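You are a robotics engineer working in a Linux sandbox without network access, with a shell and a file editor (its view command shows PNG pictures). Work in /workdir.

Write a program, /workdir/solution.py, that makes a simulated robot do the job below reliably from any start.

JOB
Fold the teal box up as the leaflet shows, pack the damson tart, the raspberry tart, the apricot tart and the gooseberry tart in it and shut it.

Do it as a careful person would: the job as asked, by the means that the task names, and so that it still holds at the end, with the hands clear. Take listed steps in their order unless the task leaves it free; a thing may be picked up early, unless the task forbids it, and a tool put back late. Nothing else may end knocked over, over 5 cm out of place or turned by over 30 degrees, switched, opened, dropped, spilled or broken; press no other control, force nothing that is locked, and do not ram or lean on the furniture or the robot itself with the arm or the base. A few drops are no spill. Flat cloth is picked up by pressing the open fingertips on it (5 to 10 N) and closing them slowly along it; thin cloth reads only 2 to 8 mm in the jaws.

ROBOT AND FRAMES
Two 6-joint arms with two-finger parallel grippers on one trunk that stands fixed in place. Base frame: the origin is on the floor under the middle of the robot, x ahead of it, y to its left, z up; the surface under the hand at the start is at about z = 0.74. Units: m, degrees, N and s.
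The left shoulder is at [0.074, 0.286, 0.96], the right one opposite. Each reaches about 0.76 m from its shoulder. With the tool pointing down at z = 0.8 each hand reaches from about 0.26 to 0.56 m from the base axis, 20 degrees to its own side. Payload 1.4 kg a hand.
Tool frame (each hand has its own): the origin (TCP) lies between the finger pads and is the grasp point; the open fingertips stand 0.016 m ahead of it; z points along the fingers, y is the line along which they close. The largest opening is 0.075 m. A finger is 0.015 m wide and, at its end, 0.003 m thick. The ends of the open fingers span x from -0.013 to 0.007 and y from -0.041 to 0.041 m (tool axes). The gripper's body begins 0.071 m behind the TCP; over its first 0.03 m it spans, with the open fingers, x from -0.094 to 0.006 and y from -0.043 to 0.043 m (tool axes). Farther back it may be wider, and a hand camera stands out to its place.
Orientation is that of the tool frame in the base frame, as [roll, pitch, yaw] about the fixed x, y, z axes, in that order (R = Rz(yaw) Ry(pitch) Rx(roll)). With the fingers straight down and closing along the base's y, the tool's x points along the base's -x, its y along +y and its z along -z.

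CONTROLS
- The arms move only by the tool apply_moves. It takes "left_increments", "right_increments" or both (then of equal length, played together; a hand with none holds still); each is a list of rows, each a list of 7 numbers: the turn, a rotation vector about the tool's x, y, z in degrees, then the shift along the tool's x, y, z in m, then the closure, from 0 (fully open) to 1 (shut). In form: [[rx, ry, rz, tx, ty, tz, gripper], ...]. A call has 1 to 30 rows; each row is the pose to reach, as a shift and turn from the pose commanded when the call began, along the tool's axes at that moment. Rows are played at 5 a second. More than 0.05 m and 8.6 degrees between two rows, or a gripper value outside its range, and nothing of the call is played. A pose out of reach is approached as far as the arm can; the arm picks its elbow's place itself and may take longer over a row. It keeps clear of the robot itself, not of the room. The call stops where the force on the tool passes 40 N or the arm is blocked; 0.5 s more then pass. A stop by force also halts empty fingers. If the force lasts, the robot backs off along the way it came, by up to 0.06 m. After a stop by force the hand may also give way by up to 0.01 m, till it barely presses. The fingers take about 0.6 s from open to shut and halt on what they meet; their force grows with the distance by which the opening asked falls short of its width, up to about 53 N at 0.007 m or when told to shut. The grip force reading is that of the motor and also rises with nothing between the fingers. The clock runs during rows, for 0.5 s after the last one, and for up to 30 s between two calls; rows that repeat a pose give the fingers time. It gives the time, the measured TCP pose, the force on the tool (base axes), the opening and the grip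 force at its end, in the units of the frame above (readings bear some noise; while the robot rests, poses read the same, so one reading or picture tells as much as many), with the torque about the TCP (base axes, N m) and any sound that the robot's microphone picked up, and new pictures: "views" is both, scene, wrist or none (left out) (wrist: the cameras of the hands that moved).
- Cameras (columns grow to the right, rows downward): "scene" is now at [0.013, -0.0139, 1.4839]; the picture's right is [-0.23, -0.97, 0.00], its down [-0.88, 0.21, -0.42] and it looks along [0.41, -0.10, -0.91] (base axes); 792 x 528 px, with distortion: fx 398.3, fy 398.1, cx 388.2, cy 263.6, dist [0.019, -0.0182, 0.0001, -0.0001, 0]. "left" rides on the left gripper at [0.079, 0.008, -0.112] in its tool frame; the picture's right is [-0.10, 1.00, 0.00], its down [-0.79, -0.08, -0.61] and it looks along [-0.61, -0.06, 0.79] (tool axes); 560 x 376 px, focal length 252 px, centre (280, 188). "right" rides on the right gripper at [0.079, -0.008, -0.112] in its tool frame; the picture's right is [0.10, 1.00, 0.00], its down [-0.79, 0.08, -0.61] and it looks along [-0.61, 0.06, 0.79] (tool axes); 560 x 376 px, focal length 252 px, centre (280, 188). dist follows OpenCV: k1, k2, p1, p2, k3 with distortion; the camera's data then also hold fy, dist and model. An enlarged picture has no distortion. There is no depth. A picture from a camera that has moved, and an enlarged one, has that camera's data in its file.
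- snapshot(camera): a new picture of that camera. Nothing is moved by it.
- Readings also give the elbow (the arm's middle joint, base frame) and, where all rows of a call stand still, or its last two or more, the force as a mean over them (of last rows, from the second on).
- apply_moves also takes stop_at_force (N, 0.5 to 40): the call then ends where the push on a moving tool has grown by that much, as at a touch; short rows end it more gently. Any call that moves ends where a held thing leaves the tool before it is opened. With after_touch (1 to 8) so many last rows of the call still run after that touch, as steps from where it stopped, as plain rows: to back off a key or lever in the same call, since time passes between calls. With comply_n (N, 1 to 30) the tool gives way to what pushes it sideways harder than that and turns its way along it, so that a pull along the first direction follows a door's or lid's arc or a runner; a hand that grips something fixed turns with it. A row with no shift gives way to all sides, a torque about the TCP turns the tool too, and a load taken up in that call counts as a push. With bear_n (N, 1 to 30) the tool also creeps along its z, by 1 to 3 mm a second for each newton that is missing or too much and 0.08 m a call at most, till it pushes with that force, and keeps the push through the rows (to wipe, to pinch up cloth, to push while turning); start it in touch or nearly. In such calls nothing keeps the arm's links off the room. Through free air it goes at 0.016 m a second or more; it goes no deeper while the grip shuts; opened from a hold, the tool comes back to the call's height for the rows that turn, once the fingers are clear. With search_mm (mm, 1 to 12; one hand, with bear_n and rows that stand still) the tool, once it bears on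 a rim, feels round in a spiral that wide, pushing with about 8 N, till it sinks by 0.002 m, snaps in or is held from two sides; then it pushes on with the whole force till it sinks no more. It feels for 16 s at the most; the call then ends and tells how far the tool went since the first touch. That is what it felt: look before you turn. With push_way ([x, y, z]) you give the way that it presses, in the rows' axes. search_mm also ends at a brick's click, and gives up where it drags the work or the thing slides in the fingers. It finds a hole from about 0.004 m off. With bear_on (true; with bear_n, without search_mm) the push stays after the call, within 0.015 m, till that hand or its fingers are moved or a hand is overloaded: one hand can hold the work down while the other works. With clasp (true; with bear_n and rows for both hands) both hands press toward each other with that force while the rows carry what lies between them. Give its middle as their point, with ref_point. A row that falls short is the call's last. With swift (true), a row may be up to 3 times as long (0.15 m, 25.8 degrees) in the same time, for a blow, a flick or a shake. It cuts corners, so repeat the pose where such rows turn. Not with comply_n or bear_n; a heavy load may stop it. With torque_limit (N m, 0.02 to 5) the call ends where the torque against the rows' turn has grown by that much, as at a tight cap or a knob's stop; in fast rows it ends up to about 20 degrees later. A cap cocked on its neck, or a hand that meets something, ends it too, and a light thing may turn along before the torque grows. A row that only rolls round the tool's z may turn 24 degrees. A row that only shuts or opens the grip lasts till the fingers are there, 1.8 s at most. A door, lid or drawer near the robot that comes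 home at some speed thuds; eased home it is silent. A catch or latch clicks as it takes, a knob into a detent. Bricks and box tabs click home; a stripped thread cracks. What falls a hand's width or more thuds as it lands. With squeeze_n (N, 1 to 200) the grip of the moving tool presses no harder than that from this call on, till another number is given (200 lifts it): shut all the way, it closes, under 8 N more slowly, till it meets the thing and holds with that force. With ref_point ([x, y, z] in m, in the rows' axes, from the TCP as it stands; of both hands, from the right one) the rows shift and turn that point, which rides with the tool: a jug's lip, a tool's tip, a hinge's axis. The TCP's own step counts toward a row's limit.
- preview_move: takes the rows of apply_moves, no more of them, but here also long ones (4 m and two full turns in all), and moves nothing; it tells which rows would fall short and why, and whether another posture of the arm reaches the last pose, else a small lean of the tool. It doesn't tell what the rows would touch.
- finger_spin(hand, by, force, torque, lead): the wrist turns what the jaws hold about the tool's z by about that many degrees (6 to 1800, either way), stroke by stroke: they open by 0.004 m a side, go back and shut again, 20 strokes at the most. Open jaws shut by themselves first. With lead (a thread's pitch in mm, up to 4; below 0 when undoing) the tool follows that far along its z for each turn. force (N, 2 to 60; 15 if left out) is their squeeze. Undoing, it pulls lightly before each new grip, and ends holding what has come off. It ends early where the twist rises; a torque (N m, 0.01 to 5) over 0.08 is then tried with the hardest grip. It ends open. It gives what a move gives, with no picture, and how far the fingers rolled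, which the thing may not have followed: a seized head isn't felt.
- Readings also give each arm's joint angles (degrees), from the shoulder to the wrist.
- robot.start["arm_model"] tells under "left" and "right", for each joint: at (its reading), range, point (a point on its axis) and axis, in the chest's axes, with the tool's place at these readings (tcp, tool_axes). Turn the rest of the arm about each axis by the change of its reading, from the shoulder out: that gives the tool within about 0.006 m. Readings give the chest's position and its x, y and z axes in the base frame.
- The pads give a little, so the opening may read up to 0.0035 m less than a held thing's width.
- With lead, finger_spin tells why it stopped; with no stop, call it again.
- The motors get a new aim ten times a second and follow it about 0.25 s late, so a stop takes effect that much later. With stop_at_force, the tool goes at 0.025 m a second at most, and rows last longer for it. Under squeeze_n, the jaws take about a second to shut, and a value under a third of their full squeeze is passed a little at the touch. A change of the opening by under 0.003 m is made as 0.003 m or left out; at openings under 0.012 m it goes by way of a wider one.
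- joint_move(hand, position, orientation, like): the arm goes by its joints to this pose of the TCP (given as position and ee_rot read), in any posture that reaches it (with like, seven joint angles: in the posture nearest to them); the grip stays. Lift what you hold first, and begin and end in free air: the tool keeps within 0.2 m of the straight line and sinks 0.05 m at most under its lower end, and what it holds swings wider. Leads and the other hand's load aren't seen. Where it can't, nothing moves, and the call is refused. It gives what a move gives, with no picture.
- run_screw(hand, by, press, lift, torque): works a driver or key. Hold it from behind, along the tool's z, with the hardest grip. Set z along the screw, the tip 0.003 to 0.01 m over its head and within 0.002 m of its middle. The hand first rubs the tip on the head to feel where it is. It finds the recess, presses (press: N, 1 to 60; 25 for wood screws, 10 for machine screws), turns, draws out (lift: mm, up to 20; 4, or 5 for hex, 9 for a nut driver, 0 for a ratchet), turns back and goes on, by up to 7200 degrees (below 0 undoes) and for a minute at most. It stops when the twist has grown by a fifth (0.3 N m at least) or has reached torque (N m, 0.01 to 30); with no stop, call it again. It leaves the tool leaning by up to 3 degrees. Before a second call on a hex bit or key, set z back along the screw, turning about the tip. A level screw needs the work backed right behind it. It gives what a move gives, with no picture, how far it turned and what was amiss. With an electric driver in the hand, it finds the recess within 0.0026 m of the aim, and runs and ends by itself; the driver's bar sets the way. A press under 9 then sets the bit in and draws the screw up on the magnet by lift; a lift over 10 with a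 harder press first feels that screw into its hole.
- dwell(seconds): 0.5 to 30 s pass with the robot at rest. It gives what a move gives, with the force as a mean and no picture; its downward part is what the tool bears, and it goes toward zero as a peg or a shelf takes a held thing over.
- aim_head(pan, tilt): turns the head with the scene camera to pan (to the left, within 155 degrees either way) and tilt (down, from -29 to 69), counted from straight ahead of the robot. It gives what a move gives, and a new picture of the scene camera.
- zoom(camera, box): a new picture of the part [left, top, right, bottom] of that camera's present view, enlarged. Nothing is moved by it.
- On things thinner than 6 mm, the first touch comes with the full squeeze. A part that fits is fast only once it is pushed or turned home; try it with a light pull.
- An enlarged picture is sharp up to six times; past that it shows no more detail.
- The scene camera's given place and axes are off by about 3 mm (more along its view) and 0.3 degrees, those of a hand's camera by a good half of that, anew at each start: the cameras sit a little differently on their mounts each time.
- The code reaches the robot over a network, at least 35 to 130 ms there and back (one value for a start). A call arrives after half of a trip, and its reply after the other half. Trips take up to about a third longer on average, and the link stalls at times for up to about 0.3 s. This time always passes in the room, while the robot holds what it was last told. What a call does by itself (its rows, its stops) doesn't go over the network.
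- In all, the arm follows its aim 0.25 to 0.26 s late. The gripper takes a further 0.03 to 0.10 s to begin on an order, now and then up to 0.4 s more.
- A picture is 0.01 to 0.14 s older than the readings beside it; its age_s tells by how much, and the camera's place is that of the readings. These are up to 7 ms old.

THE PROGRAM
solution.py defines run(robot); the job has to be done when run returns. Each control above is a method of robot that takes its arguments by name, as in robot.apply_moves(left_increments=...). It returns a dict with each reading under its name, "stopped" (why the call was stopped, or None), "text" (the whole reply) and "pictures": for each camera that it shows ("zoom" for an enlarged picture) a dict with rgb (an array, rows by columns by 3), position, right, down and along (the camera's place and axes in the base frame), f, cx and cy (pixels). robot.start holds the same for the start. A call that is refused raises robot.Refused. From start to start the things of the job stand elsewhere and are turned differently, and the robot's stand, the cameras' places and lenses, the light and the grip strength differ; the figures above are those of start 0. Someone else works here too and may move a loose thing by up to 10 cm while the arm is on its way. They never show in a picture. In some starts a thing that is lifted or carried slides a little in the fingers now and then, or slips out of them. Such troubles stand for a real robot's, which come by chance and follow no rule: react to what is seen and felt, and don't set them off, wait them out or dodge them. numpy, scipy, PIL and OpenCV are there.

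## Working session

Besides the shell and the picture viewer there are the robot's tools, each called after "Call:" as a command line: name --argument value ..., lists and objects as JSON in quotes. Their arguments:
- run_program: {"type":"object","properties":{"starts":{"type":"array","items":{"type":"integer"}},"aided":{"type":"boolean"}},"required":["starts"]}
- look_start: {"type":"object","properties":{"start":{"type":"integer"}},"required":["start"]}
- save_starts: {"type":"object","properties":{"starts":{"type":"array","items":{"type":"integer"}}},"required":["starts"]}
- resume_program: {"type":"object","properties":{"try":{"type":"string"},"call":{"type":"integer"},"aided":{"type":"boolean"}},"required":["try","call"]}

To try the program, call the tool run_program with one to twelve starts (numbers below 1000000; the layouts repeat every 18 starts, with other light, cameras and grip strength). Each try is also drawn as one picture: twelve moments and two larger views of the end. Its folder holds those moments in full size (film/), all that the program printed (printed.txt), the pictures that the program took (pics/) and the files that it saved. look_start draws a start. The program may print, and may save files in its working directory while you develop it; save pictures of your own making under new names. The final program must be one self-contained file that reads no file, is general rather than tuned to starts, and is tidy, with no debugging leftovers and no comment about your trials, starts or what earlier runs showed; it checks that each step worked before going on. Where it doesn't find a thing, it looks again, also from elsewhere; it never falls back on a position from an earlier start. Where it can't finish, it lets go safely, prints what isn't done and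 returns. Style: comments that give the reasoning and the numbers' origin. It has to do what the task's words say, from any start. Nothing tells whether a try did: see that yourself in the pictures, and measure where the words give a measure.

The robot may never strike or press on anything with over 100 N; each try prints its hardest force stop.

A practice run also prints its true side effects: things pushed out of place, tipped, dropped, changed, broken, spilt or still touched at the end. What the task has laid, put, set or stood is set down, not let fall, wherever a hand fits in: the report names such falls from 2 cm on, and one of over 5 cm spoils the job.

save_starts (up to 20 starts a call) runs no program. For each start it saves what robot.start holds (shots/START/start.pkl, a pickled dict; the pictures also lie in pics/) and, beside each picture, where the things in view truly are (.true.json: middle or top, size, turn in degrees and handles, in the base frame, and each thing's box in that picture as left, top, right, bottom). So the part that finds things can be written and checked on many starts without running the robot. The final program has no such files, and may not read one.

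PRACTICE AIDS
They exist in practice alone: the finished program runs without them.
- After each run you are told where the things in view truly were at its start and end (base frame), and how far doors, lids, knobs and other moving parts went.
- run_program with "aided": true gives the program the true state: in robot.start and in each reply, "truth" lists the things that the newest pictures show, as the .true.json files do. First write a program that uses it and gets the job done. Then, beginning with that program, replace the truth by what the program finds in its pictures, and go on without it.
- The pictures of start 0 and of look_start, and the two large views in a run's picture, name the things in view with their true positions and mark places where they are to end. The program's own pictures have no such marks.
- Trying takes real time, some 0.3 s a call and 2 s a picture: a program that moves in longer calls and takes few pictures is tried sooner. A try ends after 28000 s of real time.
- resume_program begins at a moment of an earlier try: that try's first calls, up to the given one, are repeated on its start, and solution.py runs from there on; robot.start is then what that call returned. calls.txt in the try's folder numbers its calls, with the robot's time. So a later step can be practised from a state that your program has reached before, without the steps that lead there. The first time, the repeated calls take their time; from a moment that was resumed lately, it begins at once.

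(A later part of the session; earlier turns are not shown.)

```bash
cd /workdir && cat model.py paths.py
```

```text
# ---------------------------------------------------------------- the box

# The blank's outline, measured in enlarged pictures. Its frame lies on the table under the middle of
# the base: x to the right side, y to the lid. The card is 3 mm thick and folds about its middle.
CARD = 3.0
SIDE_CREASE, SIDE_EDGE = 81.5, 129.4
EAR_CREASE, END_CREASE = 83.2, 86.6
TOP_CREASE, INNER_CREASE, INNER_EDGE = 134.8, 141.4, 186.8
LID_CREASE, FLAP_CREASE, FLAP_EDGE = 135.0, 298.0, 337.0
WING_CREASE, WING_EDGE = 76.8, 117.0
WALL = SIDE_EDGE - SIDE_CREASE
KEPT = 0.58  # a crease that is held for some seconds keeps this share of the farthest that it was bent


def both_halves(half):
    return half + [(-x, y) for x, y in half[::-1]]


def make_panels():
    """name: (the panel that it hangs on, a point of the crease, its axis, the outline anticlockwise)"""
    panels = {"base": (None, None, None, both_halves([(SIDE_CREASE, -END_CREASE), (SIDE_CREASE, END_CREASE)]))}
    panels["front"] = ("base", (0, -END_CREASE), (-1, 0),
                       both_halves([(83, -TOP_CREASE), (83, -92), (SIDE_CREASE, -END_CREASE)]))
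    panels["top"] = ("front", (0, -TOP_CREASE), (-1, 0), both_halves([(79, -INNER_CREASE), (79, -TOP_CREASE)]))
    panels["inner"] = ("top", (0, -INNER_CREASE), (-1, 0), both_halves(
        [(26.5, -INNER_EDGE), (28.5, -189.8), (61, -189.8), (63, -INNER_EDGE), (76, -INNER_EDGE), (79, -INNER_CREASE)]))
    panels["back"] = ("base", (0, END_CREASE), (1, 0), both_halves([(SIDE_CREASE, END_CREASE), (SIDE_CREASE, LID_CREASE)]))
    panels["lid"] = ("back", (0, LID_CREASE), (1, 0), both_halves([(77.7, LID_CREASE), (77.7, FLAP_CREASE)]))
    panels["flap"] = ("lid", (0, FLAP_CREASE), (1, 0), both_halves([(72.1, FLAP_CREASE), (60.6, FLAP_EDGE)]))
    for tag, s in (("R", 1), ("L", -1)):
        def sided(outline):
            return [(s * x, y) for x, y in outline[::s]]

        panels["side" + tag] = ("base", (s * SIDE_CREASE, 0), (0, -s), sided(
            [(SIDE_CREASE, -EAR_CREASE), (SIDE_EDGE, -EAR_CREASE), (SIDE_EDGE, EAR_CREASE), (SIDE_CREASE, EAR_CREASE)]))
        panels["fear" + tag] = ("side" + tag, (0, -EAR_CREASE), (-1, 0), sided(
            [(84.1, -142.7), (117.5, -142.7), (127.5, -122.7), (127.5, -EAR_CREASE), (84.1, -EAR_CREASE)]))
        panels["bear" + tag] = ("side" + tag, (0, EAR_CREASE), (1, 0), sided(
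            [(84.1, EAR_CREASE), (127.5, EAR_CREASE), (127.5, 118.7), (117.5, 138.7), (84.1, 138.7)]))
        panels["wing" + tag] = ("lid", (s * WING_CREASE, 0), (0, -s), sided(
            [(WING_CREASE, 140.4), (85, 142.1), (92.8, 146.8), (101.2, 156.1), (109.5, 168.8), (WING_EDGE, 185),
             (WING_EDGE, 275.4), (WING_CREASE, 290.4)]))
    return panels


PANELS = make_panels()


def panel_frame(name, angles):
    """The way from the flat blank (z = 0 in the card's middle) to the box's frame, for one panel."""
    parent, point, axis, _ = PANELS[name]
    if parent is None:
        return Frame((0, 0, CARD / 2))
    R, crease = turn(vec(*axis, 0) * angles.get(name, 0.0)), vec(*point, 0)
    return panel_frame(parent, angles) * Frame(crease - R @ crease, R)


def panel_frames(angles):
    return {name: panel_frame(name, angles) for name in PANELS}


def crease_frame(name, along=0.0):
    """A frame on a panel's crease, in the flat blank's axes: x away from the panel, y the crease's axis."""
    _, point, axis, _ = PANELS[name]
    y = vec(*axis, 0)
    return Frame(vec(*point, 0) + along * np.abs(y), np.stack([np.cross(y, EZ), y, EZ], 1))


def reach_of(name):
    """How far a panel's outer edge is from its crease."""
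    return -crease_frame(name).local([(x, y, 0) for x, y in PANELS[name][3]])[:, 0].min()


def spread(outline, spacing=7.0):
    """Points along a panel's outline and all over it."""
    corners = np.array(outline, float)
    edges = [a + t * (b - a) for a, b in zip(corners, np.roll(corners, -1, 0))
             for t in np.arange(0, 1, spacing / 1.5 / np.linalg.norm(b - a))]
    low, high = corners.min(0), corners.max(0)
    inside = [(x, y) for x in np.arange(low[0] + 5, high[0], 2 * spacing) for y in np.arange(low[1] + 5, high[1], 2 * spacing)
              if cv2.pointPolygonTest(corners.astype(np.float32), (x, y), False) > 0]
    return np.array([(x, y, 0) for x, y in edges + inside])


SPREAD = {name: spread(panel[3]) for name, panel in PANELS.items()}


def hangs_on(name, other):
    return name is not None and (name == other or hangs_on(PANELS[name][0], other))


def family(name):
    """A panel and all that hangs on it."""
    return [other for other in PANELS if hangs_on(other, name)]


def card_points(angles, without=()):
    """Points all over the box in its own frame, without some panels."""
    return np.vstack([frame(SPREAD[name]) for name, frame in panel_frames(angles).items() if name not in without])


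def rocked(angle, about=END_CREASE):
    """The box's pose, in its own frame, with the front tipped up: about the back wall's crease, or a line beyond."""
    pivot = Frame((0, about, CARD / 2))
    return pivot * Frame(R=turn(-angle * EX)) * pivot.inverse()


TART_WIDTH, TART_HEIGHT, BOARD = 52.0, 18.0, 12.0
TART_SKIN = np.array([(r * cos(a), r * sin(a), z) for r, z in ((26, 18), (26, 8), (13, 18)) for a in range(0, 360, 20)])
# These leave 18 mm between the tarts, and 12 mm to the lid's wings and flap.
SPOTS = [vec(x, y, CARD) for x in (-35, 35) for y in (-35, 35)]


# ---------------------------------------------------------------- paths of the hands, in the box's frame

FRONT_PANELS = ("front", "top", "inner", "fearL", "fearR")
AMPLE = 8.0  # so much room, in mm or in degrees of a joint, is as good as more


class Plan:
    """A path that an arm can follow, in legs of some ways each."""

    def __init__(self, merit, arm, legs):
        self.merit, self.arm, self.legs = merit, arm, legs


class Paths:
    """The paths by which a hand could do one thing, each as (cost, legs), and the panels that it has to touch."""

    def __init__(self, hands, paths, angles, touched):
        self.hands, self.card, self.paths = hands, card_points(angles, touched), []
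        for cost, legs in paths:
            ways = sum(legs, [])
            # The hand keeps the same room to the box wherever that lies.
            room = min(hand_gap(way.tool.local(way.box(self.card)), way.opening).min() for way in ways)
            if room > 0:
                tools = Frame([way.tool.p for way in ways], np.array([way.tool.R for way in ways]))
                self.paths.append((cost + max(5 - room, 0) / 2, tools, legs))

    def best(self, rig, box, things, least, other=None):
        """The plan that best keeps off the joints' stops and all else, if one has the least room."""
        best, cheapest = None, min((path[0] for path in self.paths), default=0)
        hopes = [(min(arm.margin(Way(box * tools)).min(), AMPLE), cost - cheapest, arm, legs)
                 for arm in (rig.left, rig.right) if arm.name in self.hands for cost, tools, legs in self.paths]
        for room, cost, arm, legs in sorted(hopes, key=lambda hope: hope[1] - hope[0]):
            needed = max(least, best.merit + cost + 0.01) if best else least
            for way in sum(legs, []):
                if room >= needed:
                    way = way.on(box)
                    room = min(room, arm.margin(way), rig.clearance(arm, way.tool, way.opening, things, other),
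                               cdist(arm.bulk_at(way.tool)[1], way.box(self.card)).min() - FOREARM_RADIUS)
            if room >= needed:
                best = Plan(room - cost, arm, [[way.on(box) for way in leg] for leg in legs])
        return best


def hold(point, heading, flip, pitch=0.0):
    """A grip on the faces of the card, in the flat blank's axes: where the fingers end and which way they point.

    With pitch the hand leans toward its camera's side, in the card's plane.
    """
    z = vec(cos(heading), sin(heading), 0)
    return placed((*point, 0), axes(z, flip * cross(EZ, z)) @ turn(-pitch * EY), TIP)


def leaning(lean, pitch, flip=1):
    """The fingers close along the box's y; the hand leans to the front by lean, and to its camera's side by pitch."""
    return turn(lean * EX) @ axes(-EZ, -flip * EX) @ turn(-pitch * EY)


def backed_off(way, distance):
    return Way(way.tool + -distance * way.tool.R[:, 2], way.opening, box=way.box)


def over_table(way):
    """Backed off until the fingers' corners are 2 mm over the table, on which a leaning finger would jam."""
    corners = way.tool([TIP + (x, side * (way.opening / 2 + 2.2), 0) for x in (-6, 6) for side in (1, -1)])
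    return backed_off(way, max(2 - corners[:, 2].min(), 0) / max(-way.tool.R[2, 2], 0.3))


def places_on(name):
    """Where along its crease a panel may be taken, each with its cost."""
    middle, span = {"side": (0, 60), "wing": (228, 30), "flap": (0, 40)}[name[:4]]
    return (0, middle), (1, middle - span), (1, middle + span)


def pinching(name, angles):
    """Raise a panel that lies on the table, far enough for a finger to get under it.

    One finger presses on the card inside the crease, the other squeezes the panel's edge, and the hand
    rolls about the first. The forces stay within the hand, so neither the light blank nor the soft arm
    has to take them. The edge creeps off the fingertip within seconds, so it is one quick stroke.
    """
    inset, end, length, parent = 13, 43, reach_of(name), PANELS[name][0]
    first = -atan2(CARD + 0.3, inset + length)  # rolled back at first, so that the outer finger reaches the table
    press, push = 29, 6  # at a friction of 0.6 the inner finger then bears a squeeze of 17 N

    def chord(angle):
        """From the inner fingertip to the lower corner of the edge: how far out and how far up."""
        return inset + length * cos(angle) + CARD / 2 * sin(angle), length * sin(angle) - CARD / 2 * (1 + cos(angle))

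    out, up = chord(max(angles[name], 0))
    on_pad = max(up * cos(first) - out * sin(first), 0)
    stroke = []
    for out, up in map(chord, np.linspace(max(angles[name], 0), end, 9)):
        width = np.sqrt(out ** 2 + up ** 2 - on_pad ** 2)
        stroke.append((atan2(up, out) - atan2(on_pad, width), width))
    (_, width), (last, narrow) = stroke[0], stroke[-1]
    wide = min(width + 12, FULL_OPENING)

    def path(along, finger):
        crease = panel_frame(parent, angles) * crease_frame(name, along)

        def way(roll, width, opening, press=0.0, push=0.0, lift=0.0):
            at = fingertip(finger, width)
            R = turn(roll * EY) @ axes(-EZ, finger * EY)
            return Way(crease * placed((inset, 0, CARD / 2 + lift), R, at), opening, crease.R @ vec(push, 0, -press), at)

        spread = first * width / wide, wide, wide
        return ([way(*spread, lift=12)], [way(*spread, lift=-1), way(*spread, press)],
                [way(first, width, width - 2, press, push)], [way(roll, w, w, press, push) for roll, w in stroke[1:]],
                [way(last, narrow + 14, narrow + 14, 8)],
                [way(last, narrow + 14, narrow + 14, lift=-1), way(last / 2, narrow + 14, narrow + 14, lift=45)])

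    return Paths(("left",), [(cost, path(along, finger)) for cost, along in places_on(name) for finger in (1, -1)],
                 angles, family(name) + [parent])


def edge_grips(name, angles):
    """Grips (cost, hold, angle) over a panel's outer edge. The panel comes to that angle as the fingers close."""
    start, length, grips = angles[name], reach_of(name), []
    aloft = PANELS[name][0] == "lid"
    choice = (0, 10, 20) if name == "flap" else (25, 40, 55, 62, 70, 80) if aloft else (55, 62, 70, 80)
    for angle in sorted({max(start, angle) for angle in choice}):
        if angle - start > 56:  # with a friction of 0.6 the fingers would squeeze the panel out
            continue
        depth = 20 if aloft else min(25, (length * sin(start) - 3) / sin(angle))
        for cost, along in places_on(name):
            crease = crease_frame(name, along)
            grips += [(cost + (angle - start) / 12 + abs(pitch) / 12,
                       hold(crease((depth - length, 0, 0))[:2], crease.yaw, flip, pitch), angle)
                      for flip in (1, -1) for pitch in ((-35, -20, 0, 20, 35) if aloft else (0, 25))]
    return grips


def ear_grips(name, angles):
    """Grips on an ear from above. The fingers widen to one side, and have to stay clear of the side wall."""
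    across, along, grips = (1 if name[-1] == "R" else -1), (1 if name[0] == "b" else -1), []
    for flip in (1, -1):
        outward = hold((0, 0), 90 + 90 * across, flip).R[1, 0] * along < 0
        point = (across * (SIDE_EDGE - 24), along * (EAR_CREASE + (28 if outward else 42)))
        grips += [((not outward) + pitch / 8, hold(point, 90 + 90 * across, flip, pitch), angles[name])
                  for pitch in ((0, 15) if outward else (0,))]
    return grips


def handling(name, angles, grip, angle, out, back):
    """Take a panel by its faces, bring it through two legs of (its angle, the box's pose, press) and let it go."""
    def panel(angle):
        return panel_frame(name, {**angles, name: angle})

    def way(angle, box=Frame(), press=0.0):
        return Way(box * panel(angle) * grip, 0, -press * EZ, box=box)

    # The panel lies aslant between the open fingers, its edge on the outer pad.
    crease = crease_frame(name)
    edge = crease((-reach_of(name), crease.local(grip(TIP))[1], 0))
    depth = min(np.linalg.norm(edge - grip(TIP)), 30)
    opening = depth * abs(np.tan(np.radians(angle - angles[name]))) + 24
    shift = panel(angles[name])(edge) - panel(angle)(edge) + panel(angle).R[:, 2] * (opening / 2 - 12)
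    around, last = Way(way(angle).tool + shift, opening), way(*back[-1])
    return ([backed_off(around, depth + 15)], [over_table(Way(around.tool, opening - less)) for less in (0, 18)],
            [way(*point) for point in out], [way(*point) for point in back],
            [backed_off(Way(last.tool, 42, box=last.box), depth + 15)])


def bending(name, angles, press=5.0):
    """Turn a panel about its crease, while the table keeps the rest from turning.

    It springs back by four tenths, so it goes as far as its neighbours allow. A lid that stands up is laid on
    the table meanwhile, by rocking the box.
    """
    # A side that lies low gives too short a grip for the whole way, so it is first brought half up.
    # The flap is left at 70 degrees: its spring against the front wall is what holds the lid shut.
    end = {"side": 134 if angles[name] > 28 else 90, "fear": 150, "bear": 150, "wing": 148, "flap": 122}[name[:4]]
    rest = max(angles[name], KEPT * end)
    rock = angles["back"] + angles["lid"] if PANELS[name][0] == "lid" else 0

    def path(grip, angle):
        upright, first = max(angle, 80), 0 if rock else press / 2
        out = [(angle, Frame(), first), (upright, Frame(), first)]
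        out += [(upright, rocked(t * rock), t * press / 3) for t in (0.25, 0.5, 0.75, 1) if rock]
        out += [(a, rocked(rock), press) for a in np.linspace(upright, end, 7)[1:]]
        back = [(a, rocked(rock)) for a in np.linspace(end, rest, 5)[1:]] + [(rest, rocked(t * rock)) for t in (0.67, 0.33, 0) if rock]
        return handling(name, angles, grip, angle, out, back)

    grips = ear_grips(name, angles) if "ear" in name else edge_grips(name, angles)
    return Paths(("left",), [(cost, path(grip, angle)) for cost, grip, angle in grips], angles, family(name))


def by_the_front(angles, hands, height, out, back):
    """Grip the double wall from above, down to a height, and bring the box through two legs of (pose, press)."""
    def path(grip):
        def leg(points):
            return [Way(box * grip, 0, -press * EZ, box=box) for box, press in points]

        last = back[-1][0]
        return [Way(grip + 45 * EZ, 36)], [Way(grip, 36)], leg(out), leg(back), [Way(last * grip + 45 * EZ, 36, box=last)]

    return Paths(hands, [(abs(along) / 20 + abs(pitch) / 12, path(placed((along, 3.3 - END_CREASE, height), leaning(0, pitch, flip), TIP)))
                         for along in (-30, 0, 30) for flip in (1, -1) for pitch in (-30, -15, 0, 15, 30, 45)], angles, FRONT_PANELS)


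def carrying(angles, poses):
    """Slide the box through some poses: by its double wall, or else by the side that stands higher."""
    if angles["front"] > 80:
        return by_the_front(angles, ("left", "right"), TART_HEIGHT + 11, [(box, 0) for box in poses], [(poses[-1], 0)])
    name = "sideR" if angles["sideR"] > angles["sideL"] + 20 else "sideL"

    def path(grip, angle):
        press = (angle - angles[name]) / 20  # against the crease's spring
        return handling(name, angles, grip, angle, [(angle, box, press) for box in poses], [(angle, poses[-1], press)])

    return Paths(("left",), [(cost, path(grip, angle)) for cost, grip, angle in edge_grips(name, angles)], angles, family(name))


def dragging(angles, poses):
    """Slide the flat blank under the shut fingertips, which hold on it better than it does on the table."""
    def path(x, heading, pitch):
        corner = lowest_corner(pitch)

        def way(box, lift, press=0.0):
            return Way(box * placed((x, 30, CARD + lift), turn(heading * EZ) @ leaning(0, pitch), corner), 0, -press * EZ, corner, box)

        return [way(poses[0], 25)], [way(box, 0, 8) for box in poses], [way(poses[-1], 25)]

    return Paths(("left", "right"), [(pitch / 12 - x / 40, path(x, heading, pitch)) for x in (0, -55)
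                                     for heading in (-45, 0, 45) for pitch in (0, 15, 30)], angles, PANELS.keys() - {"flap"})


def tipping(angles):
    """Stand the tray on the back wall and set it down again: the table does the bending, and the lid comes up."""
    rocks = np.linspace(0, 82, 13)
    return by_the_front(angles, ("left",), 17, [(rocked(a), 1 + a / 12) for a in rocks],
                        [(rocked(a), max(a - 35, 0) / 6) for a in rocks[-2::-1]])


def holding(angles):
    """Grip a side near its back end, and tip the blank about its far end so that a finger fits under the near one."""
    tipped = rocked(6.5, FLAP_EDGE)

    def path(name, flip, pitch):
        crease = crease_frame(name, 60)
        grip = hold(crease((25 - WALL, 0, 0))[:2], crease.yaw, flip * crease.R[0, 0], flip * pitch)
        at, upright = panel_frame(name, angles) * grip, panel_frame(name, {name: 90}) * grip
        return [Way(at + 45 * EZ, 30)], [Way(at, 30)], [Way(tipped * upright, 0, box=tipped)], [Way(upright, 0, -5 * EZ)]

    # The hand leans to the back, out of the other one's way.
    return Paths(("left",), [(cost + (name == "sideR"), path(name, flip, pitch)) for name in ("sideL", "sideR")
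                             for cost, flip, pitch in ((0, 1, 35), (0, -1, 20), (1, 1, 20), (1, -1, 5))], angles, ["sideL", "sideR"])


def rolling(angles):
    """Lift the front wall against the ears, wipe the inner wall over them, and squeeze it to the front wall.

    The front wall has to stand upright before the inner wall meets the ears, or it drags them along.
    """
    def path(x, pitch):
        def way(y, z, lean, opening, push=0.0, press=0.0):
            at = fingertip(1, opening)
            return Way(placed((x, y, z), leaning(lean, pitch), at), opening, (0, push, -press), at)

        return ([way(-205, 48, 40, 0)], [way(-200, 18, 40, 0), way(-164, 16, 40, 0)], [way(*point) for point in (
            (-164, 50, 40, 0, 0, -1), (-148, 70, 40, 0, 1, -1), (-120, 76, 40, 0, 2), (-90, 80, 35, 45, 3),
            (-70, 79, 35, 45, 4, 2), (-55, 69, 35, 45, 4, 4), (-46, 50, 17, 45, 3, 5), (-44, 33, 0, 45, 2, 5),
            (-50, 17, 0, 38, 1, 3), (-60, 5, 0, 28, 0, 1), (-74, 5, 0, 14))], [way(-61, 68, 0, 40)])

    return Paths(("right",), [(pitch / 10 - x / 15, path(x, pitch)) for x in (0, -20) for pitch in (0, 15, 25, 35, 42)],
                 angles, FRONT_PANELS + ("base",))


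def pressing(angles, force, hands, leans, y=3.5 - END_CREASE):
    """The shut fingertips bear on the top of the double wall, lying across it so as not to miss it, or on the lid.

    They touch before they press: the aim for a force lies to the side, too, where the hand leans.
    """
    def path(lean, pitch, quarter):
        corner = lowest_corner(-lean * quarter)

        def way(z, press=0.0):
            return Way(placed((0, y, z), leaning(lean, pitch) @ turn(quarter * EZ), corner), 0, -press * EZ, corner)

        return [way(80)], [way(56), way(49), way(49), way(51, force)]

    return Paths(hands, [(2 * rank + pitch / 12, path(lean, pitch, quarter)) for rank, lean in enumerate(leans)
                         for pitch in (0, 15, 30) for quarter in (-90, 90)], angles, (*FRONT_PANELS, *family("lid")))


TUCK = range(68, 84)  # the lid's angles while the flap's edge goes from 20 mm over the front wall to 20 mm down in the box


def tucking(angles):
    """The fingers straddle the double wall, so that the box stays while the lid comes over. Then they push the flap in.

    The flap would else land on the wall. They hold it 10 degrees past the upright, and go down with it.
    """
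    def path(lean, pitch):
        R = leaning(lean, pitch)

        def astride(z, opening):
            return Way(placed((0, 5.5 - END_CREASE, z), R, TIP), opening)

        def on_flap(lid):
            flap = panel_frame("flap", {"back": 90, "lid": lid, "flap": 190 - lid})
            return Way(placed(flap((0, FLAP_CREASE + min(18, 178 - 2 * lid), -CARD / 2)), R, TIP + 2.2 * EY), 0)

        return ([astride(80, 42)], [astride(38, 42), astride(38, 42), astride(38, 21)],
                [backed_off(astride(38, 24), 45), Way(on_flap(TUCK[0]).tool + (0, -45, 12), 0)],
                [on_flap(lid) for lid in TUCK], [backed_off(on_flap(TUCK[-1]), 40)])

    return Paths(("right",), [(abs(lean - 38) / 5 + pitch / 12, path(lean, pitch)) for lean in (33, 38, 45) for pitch in (0, 15, 30)],
                 angles, FRONT_PANELS)


def closing(angles):
    """A finger pushes the lid over from behind. The back wall's crease is the softer, so that wall comes up first."""
    first = angles["back"], angles["lid"]

    def path(flip, pitch):
        def way(back, lid, along, lean, up=0.0, off=0.0, press=0.0, push=0.0):
            at = lowest_corner(pitch * (not up)) + (0, -flip * (2.2 + up / 6), -up)
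            lid = panel_frame("lid", {"back": max(back, first[0]), "lid": max(lid, first[1])})
            return Way(placed(lid((0, LID_CREASE + along, -CARD / 2 - off)), leaning(-lean, pitch, flip), at), 0, (0, -push, -press), at)

        if sum(first) < 60:  # a low lid is lifted on the finger's back
            along, push = 85, 0
            up = [way(*first, 195, 50, 20, 10), way(*first, 166, 50, 20), way(55, 3, 164, 50, 20), way(75, 6, 164, 45, 20),
                  way(88, 8, 140, 38), way(90, 18, 130, 25), way(90, 32, 115, 12), way(90, 45, 98, 5)]
        else:  # one that has been bent before is pushed near its crease, or the wings would come down on the ears
            along, push = 45, 2
            up = [way(*first, 42, 42, off=20), way(*first, 42, 42), way(70, 45, 42, 30, push=1)]
        return (up[:1], up[1:] + [way(90, 54, along, 3, push=push)], [way(90, lid, along, 0, press=150 / along, push=push) for lid in TUCK],
                [way(90, 90, along, 0, press=650 / along)], [way(90, 90, along, 0, off=off) for off in (8, 50)])

    return Paths(("left",), [(abs(pitch) / 12, path(flip, pitch)) for flip in (1, -1) for pitch in (0, 15, 30, -15)],
                 angles, family("back"))


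def tart_grip(place, heading, pitch):
    """The pads are on the tart's middle, and the fingers' lowest corner is 4 mm over its underside."""
    return placed(place + (4 + 7 * cos(pitch) + 6 * sin(pitch)) * EZ, turn(heading * EZ) @ leaning(0, pitch), (0, 0, 9))


class Packing:
    """The paths by which some tarts, given by their places, could be carried into the box one after the other."""

    NARROW = TART_WIDTH + 10  # the opening between the walls and the other tarts

    def __init__(self, tarts, packed, angles):
        self.tarts, self.card = tarts, np.vstack([card_points(angles)] + [TART_SKIN + place for place in packed])
        self.spots = [spot for spot in SPOTS if all(np.linalg.norm(spot - place) > TART_WIDTH + 2 for place in packed)]

    def best(self, rig, box, things, least, other=None):
        """The plan for the first tart, if all have one. The spots that are hardest to reach are filled first."""
        card, spots, plans = box(self.card), [tuple(box(spot)) for spot in self.spots], []

        def around(place):
            return np.vstack([card, things[(things[:, 2] > place[2] + 2) & (np.hypot(*(things - place)[:, :2].T) > 30)]])

        @functools.cache
        def grip(arm, pitch, place):
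            """The best (room, heading, opening) at a place."""
            points, found = around(place), []
            opening = self.NARROW if np.abs(box.local(place)).max() < END_CREASE else FULL_OPENING
            for heading in sorted(range(-120, 121, 15), key=abs):
                tools, room = [tart_grip(place + rise * EZ, heading - 15 * arm.side, pitch) for rise in (0, 20, 45, 65)], AMPLE
                for tool in tools[::-1]:
                    if room >= least:
                        room = min(room, arm.margin(Way(tool)))
                        room = min(room, rig.clearance(arm, tool, opening, points) + 2) if room >= least else room
                if room >= least:
                    found.append((room - abs(heading) / 60, heading - 15 * arm.side, opening))
                if found and max(found)[0] > AMPLE - abs(heading) / 60 - 1:
                    break
            return max(found, default=None)

        def carry(arm, pitch, start, spot):
            (_, first, opening), (_, last, _) = grip(arm, pitch, tuple(start)), grip(arm, pitch, spot)

            def way(place, t, opening=0.0):
                return Way(tart_grip(place, first + t * (last - first), pitch), opening)

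            # No higher than the other tarts and the walls ask for, so that a slip would be a short fall.
            ways = []
            for t in np.linspace(0, 1, 13):
                place = start + t * (spot - start)
                near = np.abs(box.local(place)[:2]).max() < 175
                ways.append(way(vec(*place[:2], TABLE + (WALL + 13 if near else BOARD + TART_HEIGHT + 10)), t))
            points = around(start)
            if all(arm.margin(way) > least / 2 and rig.clearance(arm, way.tool, TART_WIDTH, points) > least for way in ways):
                return ([way(start + 45 * EZ, 0, opening)], [way(start, 0, opening)], ways, [way(spot - EZ / 2, 1)],
                        [way(spot + 65 * EZ, 1, self.NARROW)])

        for start in self.tarts:
            options = []
            for arm, pitch in itertools.product((rig.right, rig.left), (0, 12, 24, 36, 44)):
                pick = grip(arm, pitch, tuple(start))
                for spot in spots if pick else ():
                    if put := grip(arm, pitch, spot):
                        merit = min(pick[0], put[0]) - pitch / 8
                        options.append((merit + np.linalg.norm(spot - arm.foot((60, 300 * arm.side, TABLE))) / 8, merit, arm, pitch, spot))
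            for _, merit, arm, pitch, spot in sorted(options, key=lambda option: -option[0]):
                if legs := carry(arm, pitch, start, spot):
                    plans.append(Plan(merit, arm, legs))
                    spots.remove(spot)
                    break
            else:
                return None
        return Plan(min(plan.merit for plan in plans), plans[0].arm, plans[0].legs)
```

```bash
cd /workdir && cat steps.py main.py
```

```text
# ---------------------------------------------------------------- the job

# Where the box best lies for each part of the job, as (x, y, yaw): from charts of the arms' reach.
WALLS, BACK, NEAR_WING, PACKING = (360, 240, 10), (345, 200, 12), (420, 220, 30), (420, 140, 15)
DETOURS = sorted(itertools.product(range(-90, 91, 10), range(-80, 201, 20), range(-40, 41, 5)),
                 key=lambda detour: np.linalg.norm(vec(*detour) / (15, 30, 8)))
PARKED = vec(-72, 10, 80, 75, 90, 0)  # out to the side, where the head sees past the arm
GAZES = ((10, 60), (30, 56), (-15, 56))
SIGN_HEIGHT = 290.0
LOCKED = {"sideL": 89.0, "sideR": 89.0, "fearL": 90.0, "fearR": 90.0, "front": 90.0, "top": 86.0, "inner": 93.0}
LID_GUESSES = [{"back": back, "lid": lid, "flap": 70 if back + lid < 168 else 90}
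               for back in (50, *range(26, 91, 8)) for lid in (50, *range(-2, 95, 3))]


def along(outline, spacing):
    return np.vstack([np.linspace(a, b, int(np.linalg.norm(b - a) / spacing) + 2) for a, b in zip(outline, np.roll(outline, -1, 0))])


def within(outline, place):
    return cv2.pointPolygonTest(np.float32(outline[:, :2]), tuple(map(float, place[:2])), False) > 0


def onward(arm, ways):
    """A path from that point on at which the hand is."""
    return ways[np.argmin([np.linalg.norm(difference(way.tool, arm.tool)) for way in ways]):]


def merit(plans):
    return min(plan.merit for plan in plans) if plans else -np.inf


class Job:
    def __init__(self, robot):
        self.rig, self.troubles = Rig(robot), (Failed, robot.Refused)
        self.left, self.right, self.head = self.rig.left, self.rig.right, Head(self.rig)
        self.box, self.angles, self.guesses = None, dict.fromkeys(PANELS, 0.0), []
        self.table, self.boards, self.signs, self.tarts = None, [], [], {}
        self.map, self.things = None, np.zeros((0, 3))

    # ------------------------------------------------------------ looking

    def look(self):
        """Find the box, its panels' angles and what stands round it anew, with the arms out of the way."""
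        self.park(self.left)
        self.park(self.right)
        for attempt, gaze in enumerate(GAZES[:1] + GAZES):
            self.head.aim(gaze)
            wide = self.head.view()
            self.map = TableMap(wide)
            # The box is sought in the shape that it should have, and in that of the first guess at another.
            shapes = [{**self.angles, **guess} for guess in [{}] + self.guesses[:1]]
            if all(found := [self.map.find_box(shape, None if attempt else self.box) for shape in shapes]):
                view = self.head.view(np.vstack([self.map.teal_patch(), found[0](card_points(self.angles))]))
                score, box, angles = max((sight_box(view, box, self.angles, self.guesses) for box in (self.box, *found) if box),
                                         key=lambda seen: seen[0])
                if score > (0.55 if attempt else 0.75):  # a right fit finds nine tenths of the borders, a wrong one a third
                    self.box, self.angles, self.guesses = box, {**angles, **(LOCKED if angles["front"] > 80 else {})}, []
                    self.table, self.boards, self.signs = self.map.survey(box, angles, self.table)
                    self.tarts = {name: place for name in FILLINGS if (place := self.find_tart(wide, name)) is not None}
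                    return self.take_stock()
            self.guesses = self.guesses or [{name: a} for name in PANELS if self.angles[name] > 5 for a in range(0, 121, 4)]
        raise Failed("the box is not to be seen")

    def find_tart(self, view, name, near=None):
        """A tart's place, in the box, on the board or on the table; None if the picture doesn't show it."""
        place = vec(430, 0, TABLE + BOARD) if near is None else near
        for reach, cell in ((480, 2.0) if near is None else (30, 1.0), (12, 0.7)):
            place, score = find_tart(view, name, place, reach, cell, self.table)
            inside = np.abs(self.box.local(place)[:2]).max() < SIDE_CREASE
            place[2] = TABLE + (CARD if inside else BOARD if any(within(board, place) for board in self.boards) else 0)
        return place if score > 0.38 else None

    def hand_picture(self, arm):
        self.rig.wait(0.5)  # the picture is older than the readings
        return self.rig.zoom(arm.name, (0, 0), self.rig.robot.start["pictures"][arm.name]["rgb"].shape[1::-1])

    def hand_view(self, arm):
        picture = self.hand_picture(arm)
        return View(picture, arm.tool * arm.mount)

    def seek(self, name):
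        """Look from several sides, with the hands' cameras, for a tart that the head doesn't see."""
        for arm in (self.right, self.left):
            for tool in self.viewpoints(arm, 5):
                if name not in self.tarts:
                    self.go(arm, Way(tool, FULL_OPENING))
                    if (place := self.find_tart(self.hand_view(arm), name)) is not None:
                        self.tarts[name] = place
            self.park(arm)
        if name not in self.tarts:
            raise Failed("the %s tart is not to be seen" % name)

    def box_moved(self):
        return TableMap(self.head.view(self.box(card_points(self.angles)), 60)).astray(self.box, self.angles, self.map) > 500

    def take_stock(self):
        """Points on all that stands round the box. A sign is taken for a wall on its foot, though it leans back."""
        things = [TART_SKIN + place for name, place in self.tarts.items() if not self.is_packed(name)]
        things += [along(board, 8) + BOARD * EZ for board in self.boards]
        things += [along(sign, 20) + height * EZ for sign in self.signs for height in np.arange(0, SIGN_HEIGHT, 20)]
        things = np.vstack(things + [np.zeros((0, 3))])
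        self.things = things[things[:, 0] < 760]

    def is_packed(self, name):
        """Whether a tart stands in one quarter of the box, clear of where the wings and the flap will come down."""
        return name in self.tarts and np.abs(self.box.local(self.tarts[name]) - SPOTS).max(1).min() < 12

    def expect(self, **angles):
        """Note the angle at which a panel should come to rest. The next look searches all others as well."""
        self.angles.update(angles)
        self.guesses = [{name: a} for name in angles for a in range(0, 125, 2)]

    def viewpoints(self, arm, count):
        """Poses from which a hand sees the blank, chosen to tell the most about the arm's errors."""
        random, points, found = np.random.default_rng(0), self.obstacles(), []
        for _ in range(4000):
            # The camera sees best 22 degrees off the tool's axis, just past the fingertips.
            target, distance = self.box((0, random.uniform(-90, 150), 0)), random.uniform(230, 400)
            R = turn((*random.normal(0, 28, 2), 0)) @ turn(random.uniform(-120, 120) * EZ) @ axes(-EZ, -EX)
            tool = placed(target, R, vec(79, 0, -112) + distance * vec(-0.37, 0, 0.93))
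            if (len(found) < 250 and R[2, 0] * 0.37 - R[2, 2] * 0.93 > 0.6 and tool(TIP)[2] > TABLE + 70
                    and arm.margin(Way(tool)) > 6 and self.rig.clearance(arm, tool, FULL_OPENING, points) > 50):
                q = arm.joints(Way(tool))
                # A turn of each joint, and a shift of the foot, move the tool so.
                slopes = np.c_[np.stack([difference(arm.pose(q + change), tool) for change in np.eye(6)], 1), np.eye(6, 3)]
                slopes /= VIEW_NOISE[:, None] * (distance / 250) ** 2
                found.append((q, slopes.T @ slopes))
        certainty, chosen = np.diag(ERROR_SPREAD[:9] ** -2.0), []
        while found and len(chosen) < count:
            q, gain = found.pop(int(np.argmax([np.linalg.slogdet(certainty + gain)[1] for _, gain in found])))
            certainty = certainty + gain
            chosen.append(q)
        tour = [arm.q]
        while chosen:
            tour.append(chosen.pop(int(np.argmin([np.abs(q - tour[-1]).max() for q in chosen]))))
        return [arm.pose(q) for q in tour[1:]]

    def calibrate(self, arm):
        """Learn where a hand truly is, from its own camera's views of the flat blank."""
        box, shots = self.box, []
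        for tool in self.viewpoints(arm, 12):
            self.go(arm, Way(tool, FULL_OPENING))
            picture = self.hand_picture(arm)
            shots.append((arm.q, picture))
        self.look()
        if len(shots) < 8 or np.abs(difference(self.box, box)).max() > 2:
            raise Failed("the blank was moved meanwhile")
        arm.calibrated = fit_arm(arm, shots, box) >= 0.7 * len(shots)
        if not arm.calibrated:
            arm.correct(USUAL_ERROR)
        arm.take(self.rig.reply)
        arm.settle()
        self.rig.sync(arm)

    # ------------------------------------------------------------ getting about

    def obstacles(self):
        return np.vstack([self.things, self.box(card_points(self.angles))]) if self.box else self.things

    def go(self, arm, way):
        arm.parked = False
        self.rig.travel(arm, way.tool, way.opening, self.obstacles())

    def park(self, arm):
        if not arm.parked:
            self.go(arm, Way(arm.pose(PARKED), arm.way.opening))
            self.rig.sync(arm)
            arm.parked = True

    def approach(self, plan):
        """Go to where a path begins, and see that nobody has moved the box meanwhile. Gives the arm and the other legs."""
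        self.go(plan.arm, plan.legs[0][0])
        if self.box_moved():
            raise Failed("the box has been moved")
        return plan.arm, *plan.legs[1:]

    def reach(self, arm, ways, **options):
        """A leg on which the hand should meet nothing hard."""
        if self.rig.move(arm, ways, **options):
            raise Failed("the %s hand met something" % arm.name)

    def withdraw(self):
        """Ease off, let go and draw each hand back along its fingers."""
        for arm in (self.right, self.left):
            if arm.tool(TIP)[2] < TABLE + 200 and not arm.parked:
                tool, opening = arm.tool, min(arm.opening + 16, FULL_OPENING)
                self.rig.move(arm, [Way(tool)])
                self.rig.jaws(arm, opening)
                self.rig.move(arm, [way for back in (20, 45) if arm.margin(way := backed_off(Way(tool, opening), back)) > -1], step=12)

    def until(self, what, done, act, *details, tries=6):
        """Act until a new look shows the thing done."""
        for _ in range(tries):
            if done():
                return
            try:
                act(*details)
            except self.troubles as trouble:
                print("%s: %s" % (what, trouble))
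                self.withdraw()
            self.look()
        if not done():
            raise Failed(what)

    # ------------------------------------------------------------ placing the box

    def choose(self, box, lots, least):
        """A plan from each lot of paths, for the box at a place. A second hand keeps clear of where the first one ends."""
        plans, other = [], None
        for lot in lots:
            plans.append(lot.best(self.rig, box, self.things, least, other))
            if not plans[-1]:
                return None
            other = plans[-1].arm.bulk_at(plans[-1].legs[-1][-1].tool)
        return plans

    def free_room(self):
        """A function that tells how far the box at a place, with its lid laid down, is from all else."""
        card = card_points({**self.angles, "back": 0, "lid": 0})
        things = cKDTree(np.vstack([self.things[:, :2], (9000, 0)]))
        return lambda box: things.query(box(card)[:, :2], distance_upper_bound=50)[0].min()

    def place_for(self, station, lots):
        """The best of the free places near a station from which the paths can be followed, and its merit."""
        room, found = self.free_room(), []
        # The table has to bear the base, and the lid once its turn has come, and the head has to see them.
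        borne = vec(*((x, y, 0) for x in (-75, 75) for y in (-75, FLAP_CREASE if self.angles["front"] > 80 else 75)))
        for detour in DETOURS:
            x, y, yaw = vec(*station) + detour
            box = level(x, y, TABLE, yaw)
            if box(borne)[:, 0].min() > max(self.table[0][0] + 5, STAND) and room(box) > 15 and (plans := self.choose(box, lots, 3)):
                found.append((merit(plans) - np.linalg.norm(vec(*detour) / (30, 60, 16)), merit(plans), box))
            if len(found) == 5:
                break
        return max(found, key=lambda entry: entry[0], default=(0, -np.inf, None))[:0:-1]

    def arrange(self, station, *lots, content=5.0):
        """Plans for some lots of paths. The box stays where it is, unless it would lie much better near the station."""
        for shifts in range(4):
            here = self.choose(self.box, lots, 1)
            if merit(here) >= content - 3 * shifts:
                return here
            goal, there = self.place_for(station, lots)
            if merit(here) >= there - 2 - 2 * shifts:
                break
            self.shift(goal)
            self.look()
        if here := self.choose(self.box, lots, 0):
            return here
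        raise Failed("there is no place where the hands can get at the box")

    def shift(self, goal):
        """Slide the box toward a place, round what is in the way, as far as one grip reaches."""
        room, routes = self.free_room(), []
        middle = self.box.toward(goal, 0.5)
        for via in (middle, Frame(self.box.p, goal.R), Frame(goal.p, self.box.R), middle + 50 * EY, middle + -40 * EX):
            route = [a.toward(b, t) for a, b in ((self.box, via), (via, goal)) for t in np.linspace(0.2, 1, 5)]
            routes.append((min(*map(room, route), 12), route))
        spare, route = max(routes, key=lambda entry: entry[0])
        flat = max(self.angles["sideL"], self.angles["sideR"]) < 12
        for count in (10, 7, 5, 3) if spare > min(room(self.box), 6) - 2 else ():
            poses = [Frame()] + [self.box.inverse() * pose for pose in route[:count]]
            if plan := (dragging if flat else carrying)(self.angles, poses).best(self.rig, self.box, self.things, 1):
                (self.drag if flat else self.handle)(plan)
                self.box = route[count - 1]
                if not flat and self.angles["front"] < 80:
                    self.guesses = [{name: a} for name in ("sideL", "sideR") for a in range(0, 125, 2)]
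                return
        raise Failed("the box can't be brought to a better place")

    def drag(self, plan):
        arm, slide, away = self.approach(plan)
        self.reach(arm, slide[:1], step=8, squeeze_n=15)
        self.rig.move(arm, slide[1:], step=12)
        self.rig.move(arm, away)

    def handle(self, plan, seconds=0, squeeze=30):
        """Grip the card, go out along a path, stay there while the crease takes a set, come back and let go."""
        arm, around, out, back, away = self.approach(plan)
        self.reach(arm, around, step=10, squeeze_n=squeeze)
        self.rig.jaws(arm, 0, rows=1)
        self.rig.move(arm, out[:1], step=4, holding=True)  # the jaws are slow to follow a panel that turns in them
        if self.rig.move(arm, out[1:], step=18, holding=True):
            back = onward(arm, back)
        elif seconds:
            self.rig.wait(seconds)
        self.rig.move(arm, back, holding=True)
        self.rig.jaws(arm, away[0].opening, rows=2)
        self.rig.move(arm, away)

    # ------------------------------------------------------------ folding

    def pinch(self, name):
        # The flat blank can be dragged but not turned, and only roughly, so it stays wherever the hand can get at it.
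        flat = max(self.angles["sideL"], self.angles["sideR"]) < 12
        station = (400, max(self.box.p[1], 180), self.box.yaw) if flat else WALLS
        plan, = self.arrange(station, pinching(name, self.angles), content=2 if flat else 5)
        rig, (arm, press, touch, stroke, release, away) = self.rig, self.approach(plan)
        self.expect(**{name: 16.0})
        self.reach(arm, press, step=5, squeeze_n=17)
        rig.move(arm, touch * 2, step=8)
        rig.jaws(arm, 0, rows=1)
        rig.move(arm, [Way(way.tool, 0, way.force, way.at) for way in stroke + stroke[-1:]])
        arm.way.opening = stroke[-1].opening
        rig.move(arm, release * 2, step=10)
        rig.move(arm, away, step=15)

    def bend(self, name, station, steadied=False):
        """Bend a panel; the right hand may steady the box meanwhile, where the table alone would let it turn."""
        lots = [pressing(self.angles, 6, ("right",), (25, 15)), bending(name, self.angles, 0)] if steadied else [bending(name, self.angles)]
        plans = self.arrange(station, *lots, content=5 if self.angles["sideL"] > 60 else -3)
        if steadied:
            self.press(plans[0])
        try:
            self.handle(plans[-1], 7)
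        finally:
            self.expect(**{name: 82.0})
        if steadied:
            self.ease_off(plans[0])

    def press(self, plan):
        arm, down = self.approach(plan)
        self.rig.move(arm, down + down[-1:], step=6, squeeze_n=15)
        if arm.tool(TIP)[2] < TABLE + WALL - 5:
            raise Failed("the fingers slid off the wall")

    def ease_off(self, plan):
        self.rig.move(plan.arm, plan.legs[1][1::-1] + plan.legs[0], step=8)

    def raise_side(self, name):
        if self.angles[name] < 13:
            self.pinch(name)
        else:
            self.bend(name, WALLS)

    def roll_front(self):
        holder, roller = self.arrange(WALLS, holding(self.angles), rolling(self.angles))
        rig, (left, around, tipped, upright) = self.rig, self.approach(holder)
        self.reach(left, around, step=10, squeeze_n=30)
        rig.jaws(left, 0, rows=1)
        rig.move(left, upright + tipped, step=8)
        right, (hover, under, roll, away) = roller.arm, roller.legs
        self.go(right, hover[0])
        self.reach(right, under, step=10, squeeze_n=30)
        before = {name: self.angles[name] for name in LOCKED}
        # Unless the tabs hold it, the wall springs back to 70 degrees or less.
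        self.guesses = [{**before, "front": front, "top": top, "inner": inner} for front in range(70, -1, -5)
                        for top, inner in ((60, 38), (55, 55), (50, 42), (45, 25), (20, 10), (0, 0))] + [LOCKED]
        self.angles.update(LOCKED)
        rig.move(left, upright, step=8)
        for way in roll:
            rig.move(right, [way], step=10)
        rig.jaws(right, 0)
        rig.jaws(right, 40)
        rig.move(right, away)
        rig.move(left, [Way(upright[0].tool, 0)])
        rig.jaws(left, 30)
        rig.move(left, [Way(upright[0].tool + 45 * EZ)])

    def lock_front(self):
        """Roll the front wall over the ears; once it stays there, press its tabs home."""
        if self.angles["front"] < 80:
            return self.roll_front()
        plan, = self.arrange(WALLS, pressing(self.angles, 28, ("left",), (0,)), content=0)
        self.press(plan)
        self.ease_off(plan)

    def raise_back(self):
        plan, = self.arrange(BACK, tipping(self.angles))
        try:
            self.handle(plan, 7, squeeze=40)
        finally:
            self.expect(back=32.0)

    # ------------------------------------------------------------ packing and shutting

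    def pack(self):
        """Carry the first tart that isn't in its place yet."""
        rig, waiting = self.rig, [name for name in FILLINGS if not self.is_packed(name)]
        if waiting[0] not in self.tarts:
            self.seek(waiting[0])
        places = [self.tarts[name] for name in waiting if name in self.tarts]
        packed = [self.box.local(place) for name, place in self.tarts.items() if name not in waiting]
        plan, = self.arrange(PACKING, Packing(places, packed, self.angles), content=-2)
        arm, (hover, down, carry, put, away) = plan.arm, plan.legs
        self.go(arm, hover[0])
        place = self.find_tart(self.hand_view(arm), waiting[0], places[0])
        if place is None or np.linalg.norm(place - places[0]) > 12:
            raise Failed("the %s tart has been moved" % waiting[0])
        pick = Way(down[0].tool + (place - places[0]))
        # Pastry keeps a dent from 7 N on. The jaws come near first, since they close slowly under so small a force.
        self.reach(arm, [pick] * 2, step=10, squeeze_n=3)
        rig.jaws(arm, TART_WIDTH + 8, rows=1)
        rig.jaws(arm, 0, rows=1)
        if not TART_WIDTH - 12 < arm.opening < TART_WIDTH + 2:
            raise Failed("the %s tart isn't between the fingers" % waiting[0])
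        if rig.move(arm, carry, step=20, holding=True) or self.box_moved():
            rig.move(arm, onward(arm, carry[::-1]), step=20, holding=True)
            put, away = [pick], hover
        rig.move(arm, put * 2, step=8, holding=True)
        rig.jaws(arm, away[0].opening)
        rig.move(arm, away, step=12)

    def shut(self):
        """Bring the lid down, and hold it there while its creases take a set."""
        if self.angles["back"] + self.angles["lid"] > 168:  # the flap is in already
            closer, = self.arrange(PACKING, pressing(self.angles, 6, ("left",), (0,), 0), content=0)
            self.press(closer)
            away = closer.legs[1][0], closer.legs[0][0]
        else:
            tucker, closer = self.arrange(PACKING, tucking(self.angles), closing(self.angles), content=2)
            self.tuck(tucker, closer)
            away = closer.legs[-1]
        self.angles, self.guesses = {**self.angles, "back": 89.0, "lid": 90.0, "flap": 88.0}, LID_GUESSES
        self.rig.wait(12)
        self.rig.move(closer.arm, away[:1], step=3)
        self.rig.move(closer.arm, away[1:])

    def tuck(self, tucker, closer):
        rig, (right, down, out, inward, off) = self.rig, self.approach(tucker)
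        self.reach(right, down + down[-1:], step=8, squeeze_n=8)
        left, (hover, over, lower, home, _) = closer.arm, closer.legs
        self.go(left, hover[0])
        self.guesses = LID_GUESSES

        def check():
            """The finger comes to rest within 2 mm of its aim, unless card stands on card, which mustn't be forced."""
            if left.tool(TIP)[2] > left.way.tool(TIP)[2] + 4.5:
                rig.move(right, [backed_off(right.way, 40)])
                rig.move(left, over[:-4:-1], step=12)
                raise Failed("the lid caught on a wall")

        rig.move(left, over, step=12)
        rig.move(right, out, step=15)
        rig.move(left, lower[:1] * 2, step=8)
        check()
        rig.move(right, inward[:1], step=8)
        rig.together(lower + lower[-1:], inward + inward[-1:])
        check()
        rig.move(right, off, step=10)
        rig.move(left, home, step=4)

    # ------------------------------------------------------------ the leaflet's steps

    def steps(self):
        """Each as (what is to be done, whether it is, how, details)."""
        def stands(name, least):
            return lambda: self.angles[name] > least

        steps = [("learning the %s arm" % arm.name, lambda arm=arm: arm.calibrated, self.calibrate, arm) for arm in (self.left, self.right)]
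        steps += [("raising the sides", stands(name, 72), self.raise_side, name) for name in ("sideL", "sideR")]
        steps += [("turning the front ears in", stands(name, 74), self.bend, name, WALLS) for name in ("fearL", "fearR")]
        steps += [("rolling the front wall over", lambda: self.rig.clicks and self.angles["front"] > 80, self.lock_front)]
        steps += [("turning the back ears in", stands(name, 76), self.bend, name, WALLS, True) for name in ("bearR", "bearL")]
        steps += [("loosening the wings", stands(name, 12), self.pinch, name) for name in ("wingL", "wingR")]
        steps += [("raising the back wall", stands("back", 24), self.raise_back)]
        steps += [("folding the wings and the flap", stands(name, least), self.bend, name, station)
                  for name, least, station in (("wingR", 81, BACK), ("wingL", 81, NEAR_WING), ("flap", 60, PACKING))]
        steps += [("packing the %s tart" % name, lambda count=count: all(map(self.is_packed, list(FILLINGS)[:count])), self.pack)
                  for count, name in enumerate(FILLINGS, 1)]
        return steps + [("shutting the lid", lambda: self.angles["back"] + self.angles["lid"] > 177.5 and not any(map(self.is_packed, FILLINGS)),
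                         self.shut)]

    def begin(self):
        self.look()
        self.box = self.head.level(self.box)
        self.look()


def run(robot):
    job = Job(robot)
    steps = job.steps()
    try:
        job.begin()
        while steps:
            job.until(*steps[0])
            steps.pop(0)
    except job.troubles as trouble:
        print("Gave up (%s). Not done: %s." % (trouble, ", ".join(dict.fromkeys(step[0] for step in steps))))
        with contextlib.suppress(*job.troubles):
            job.withdraw()
```

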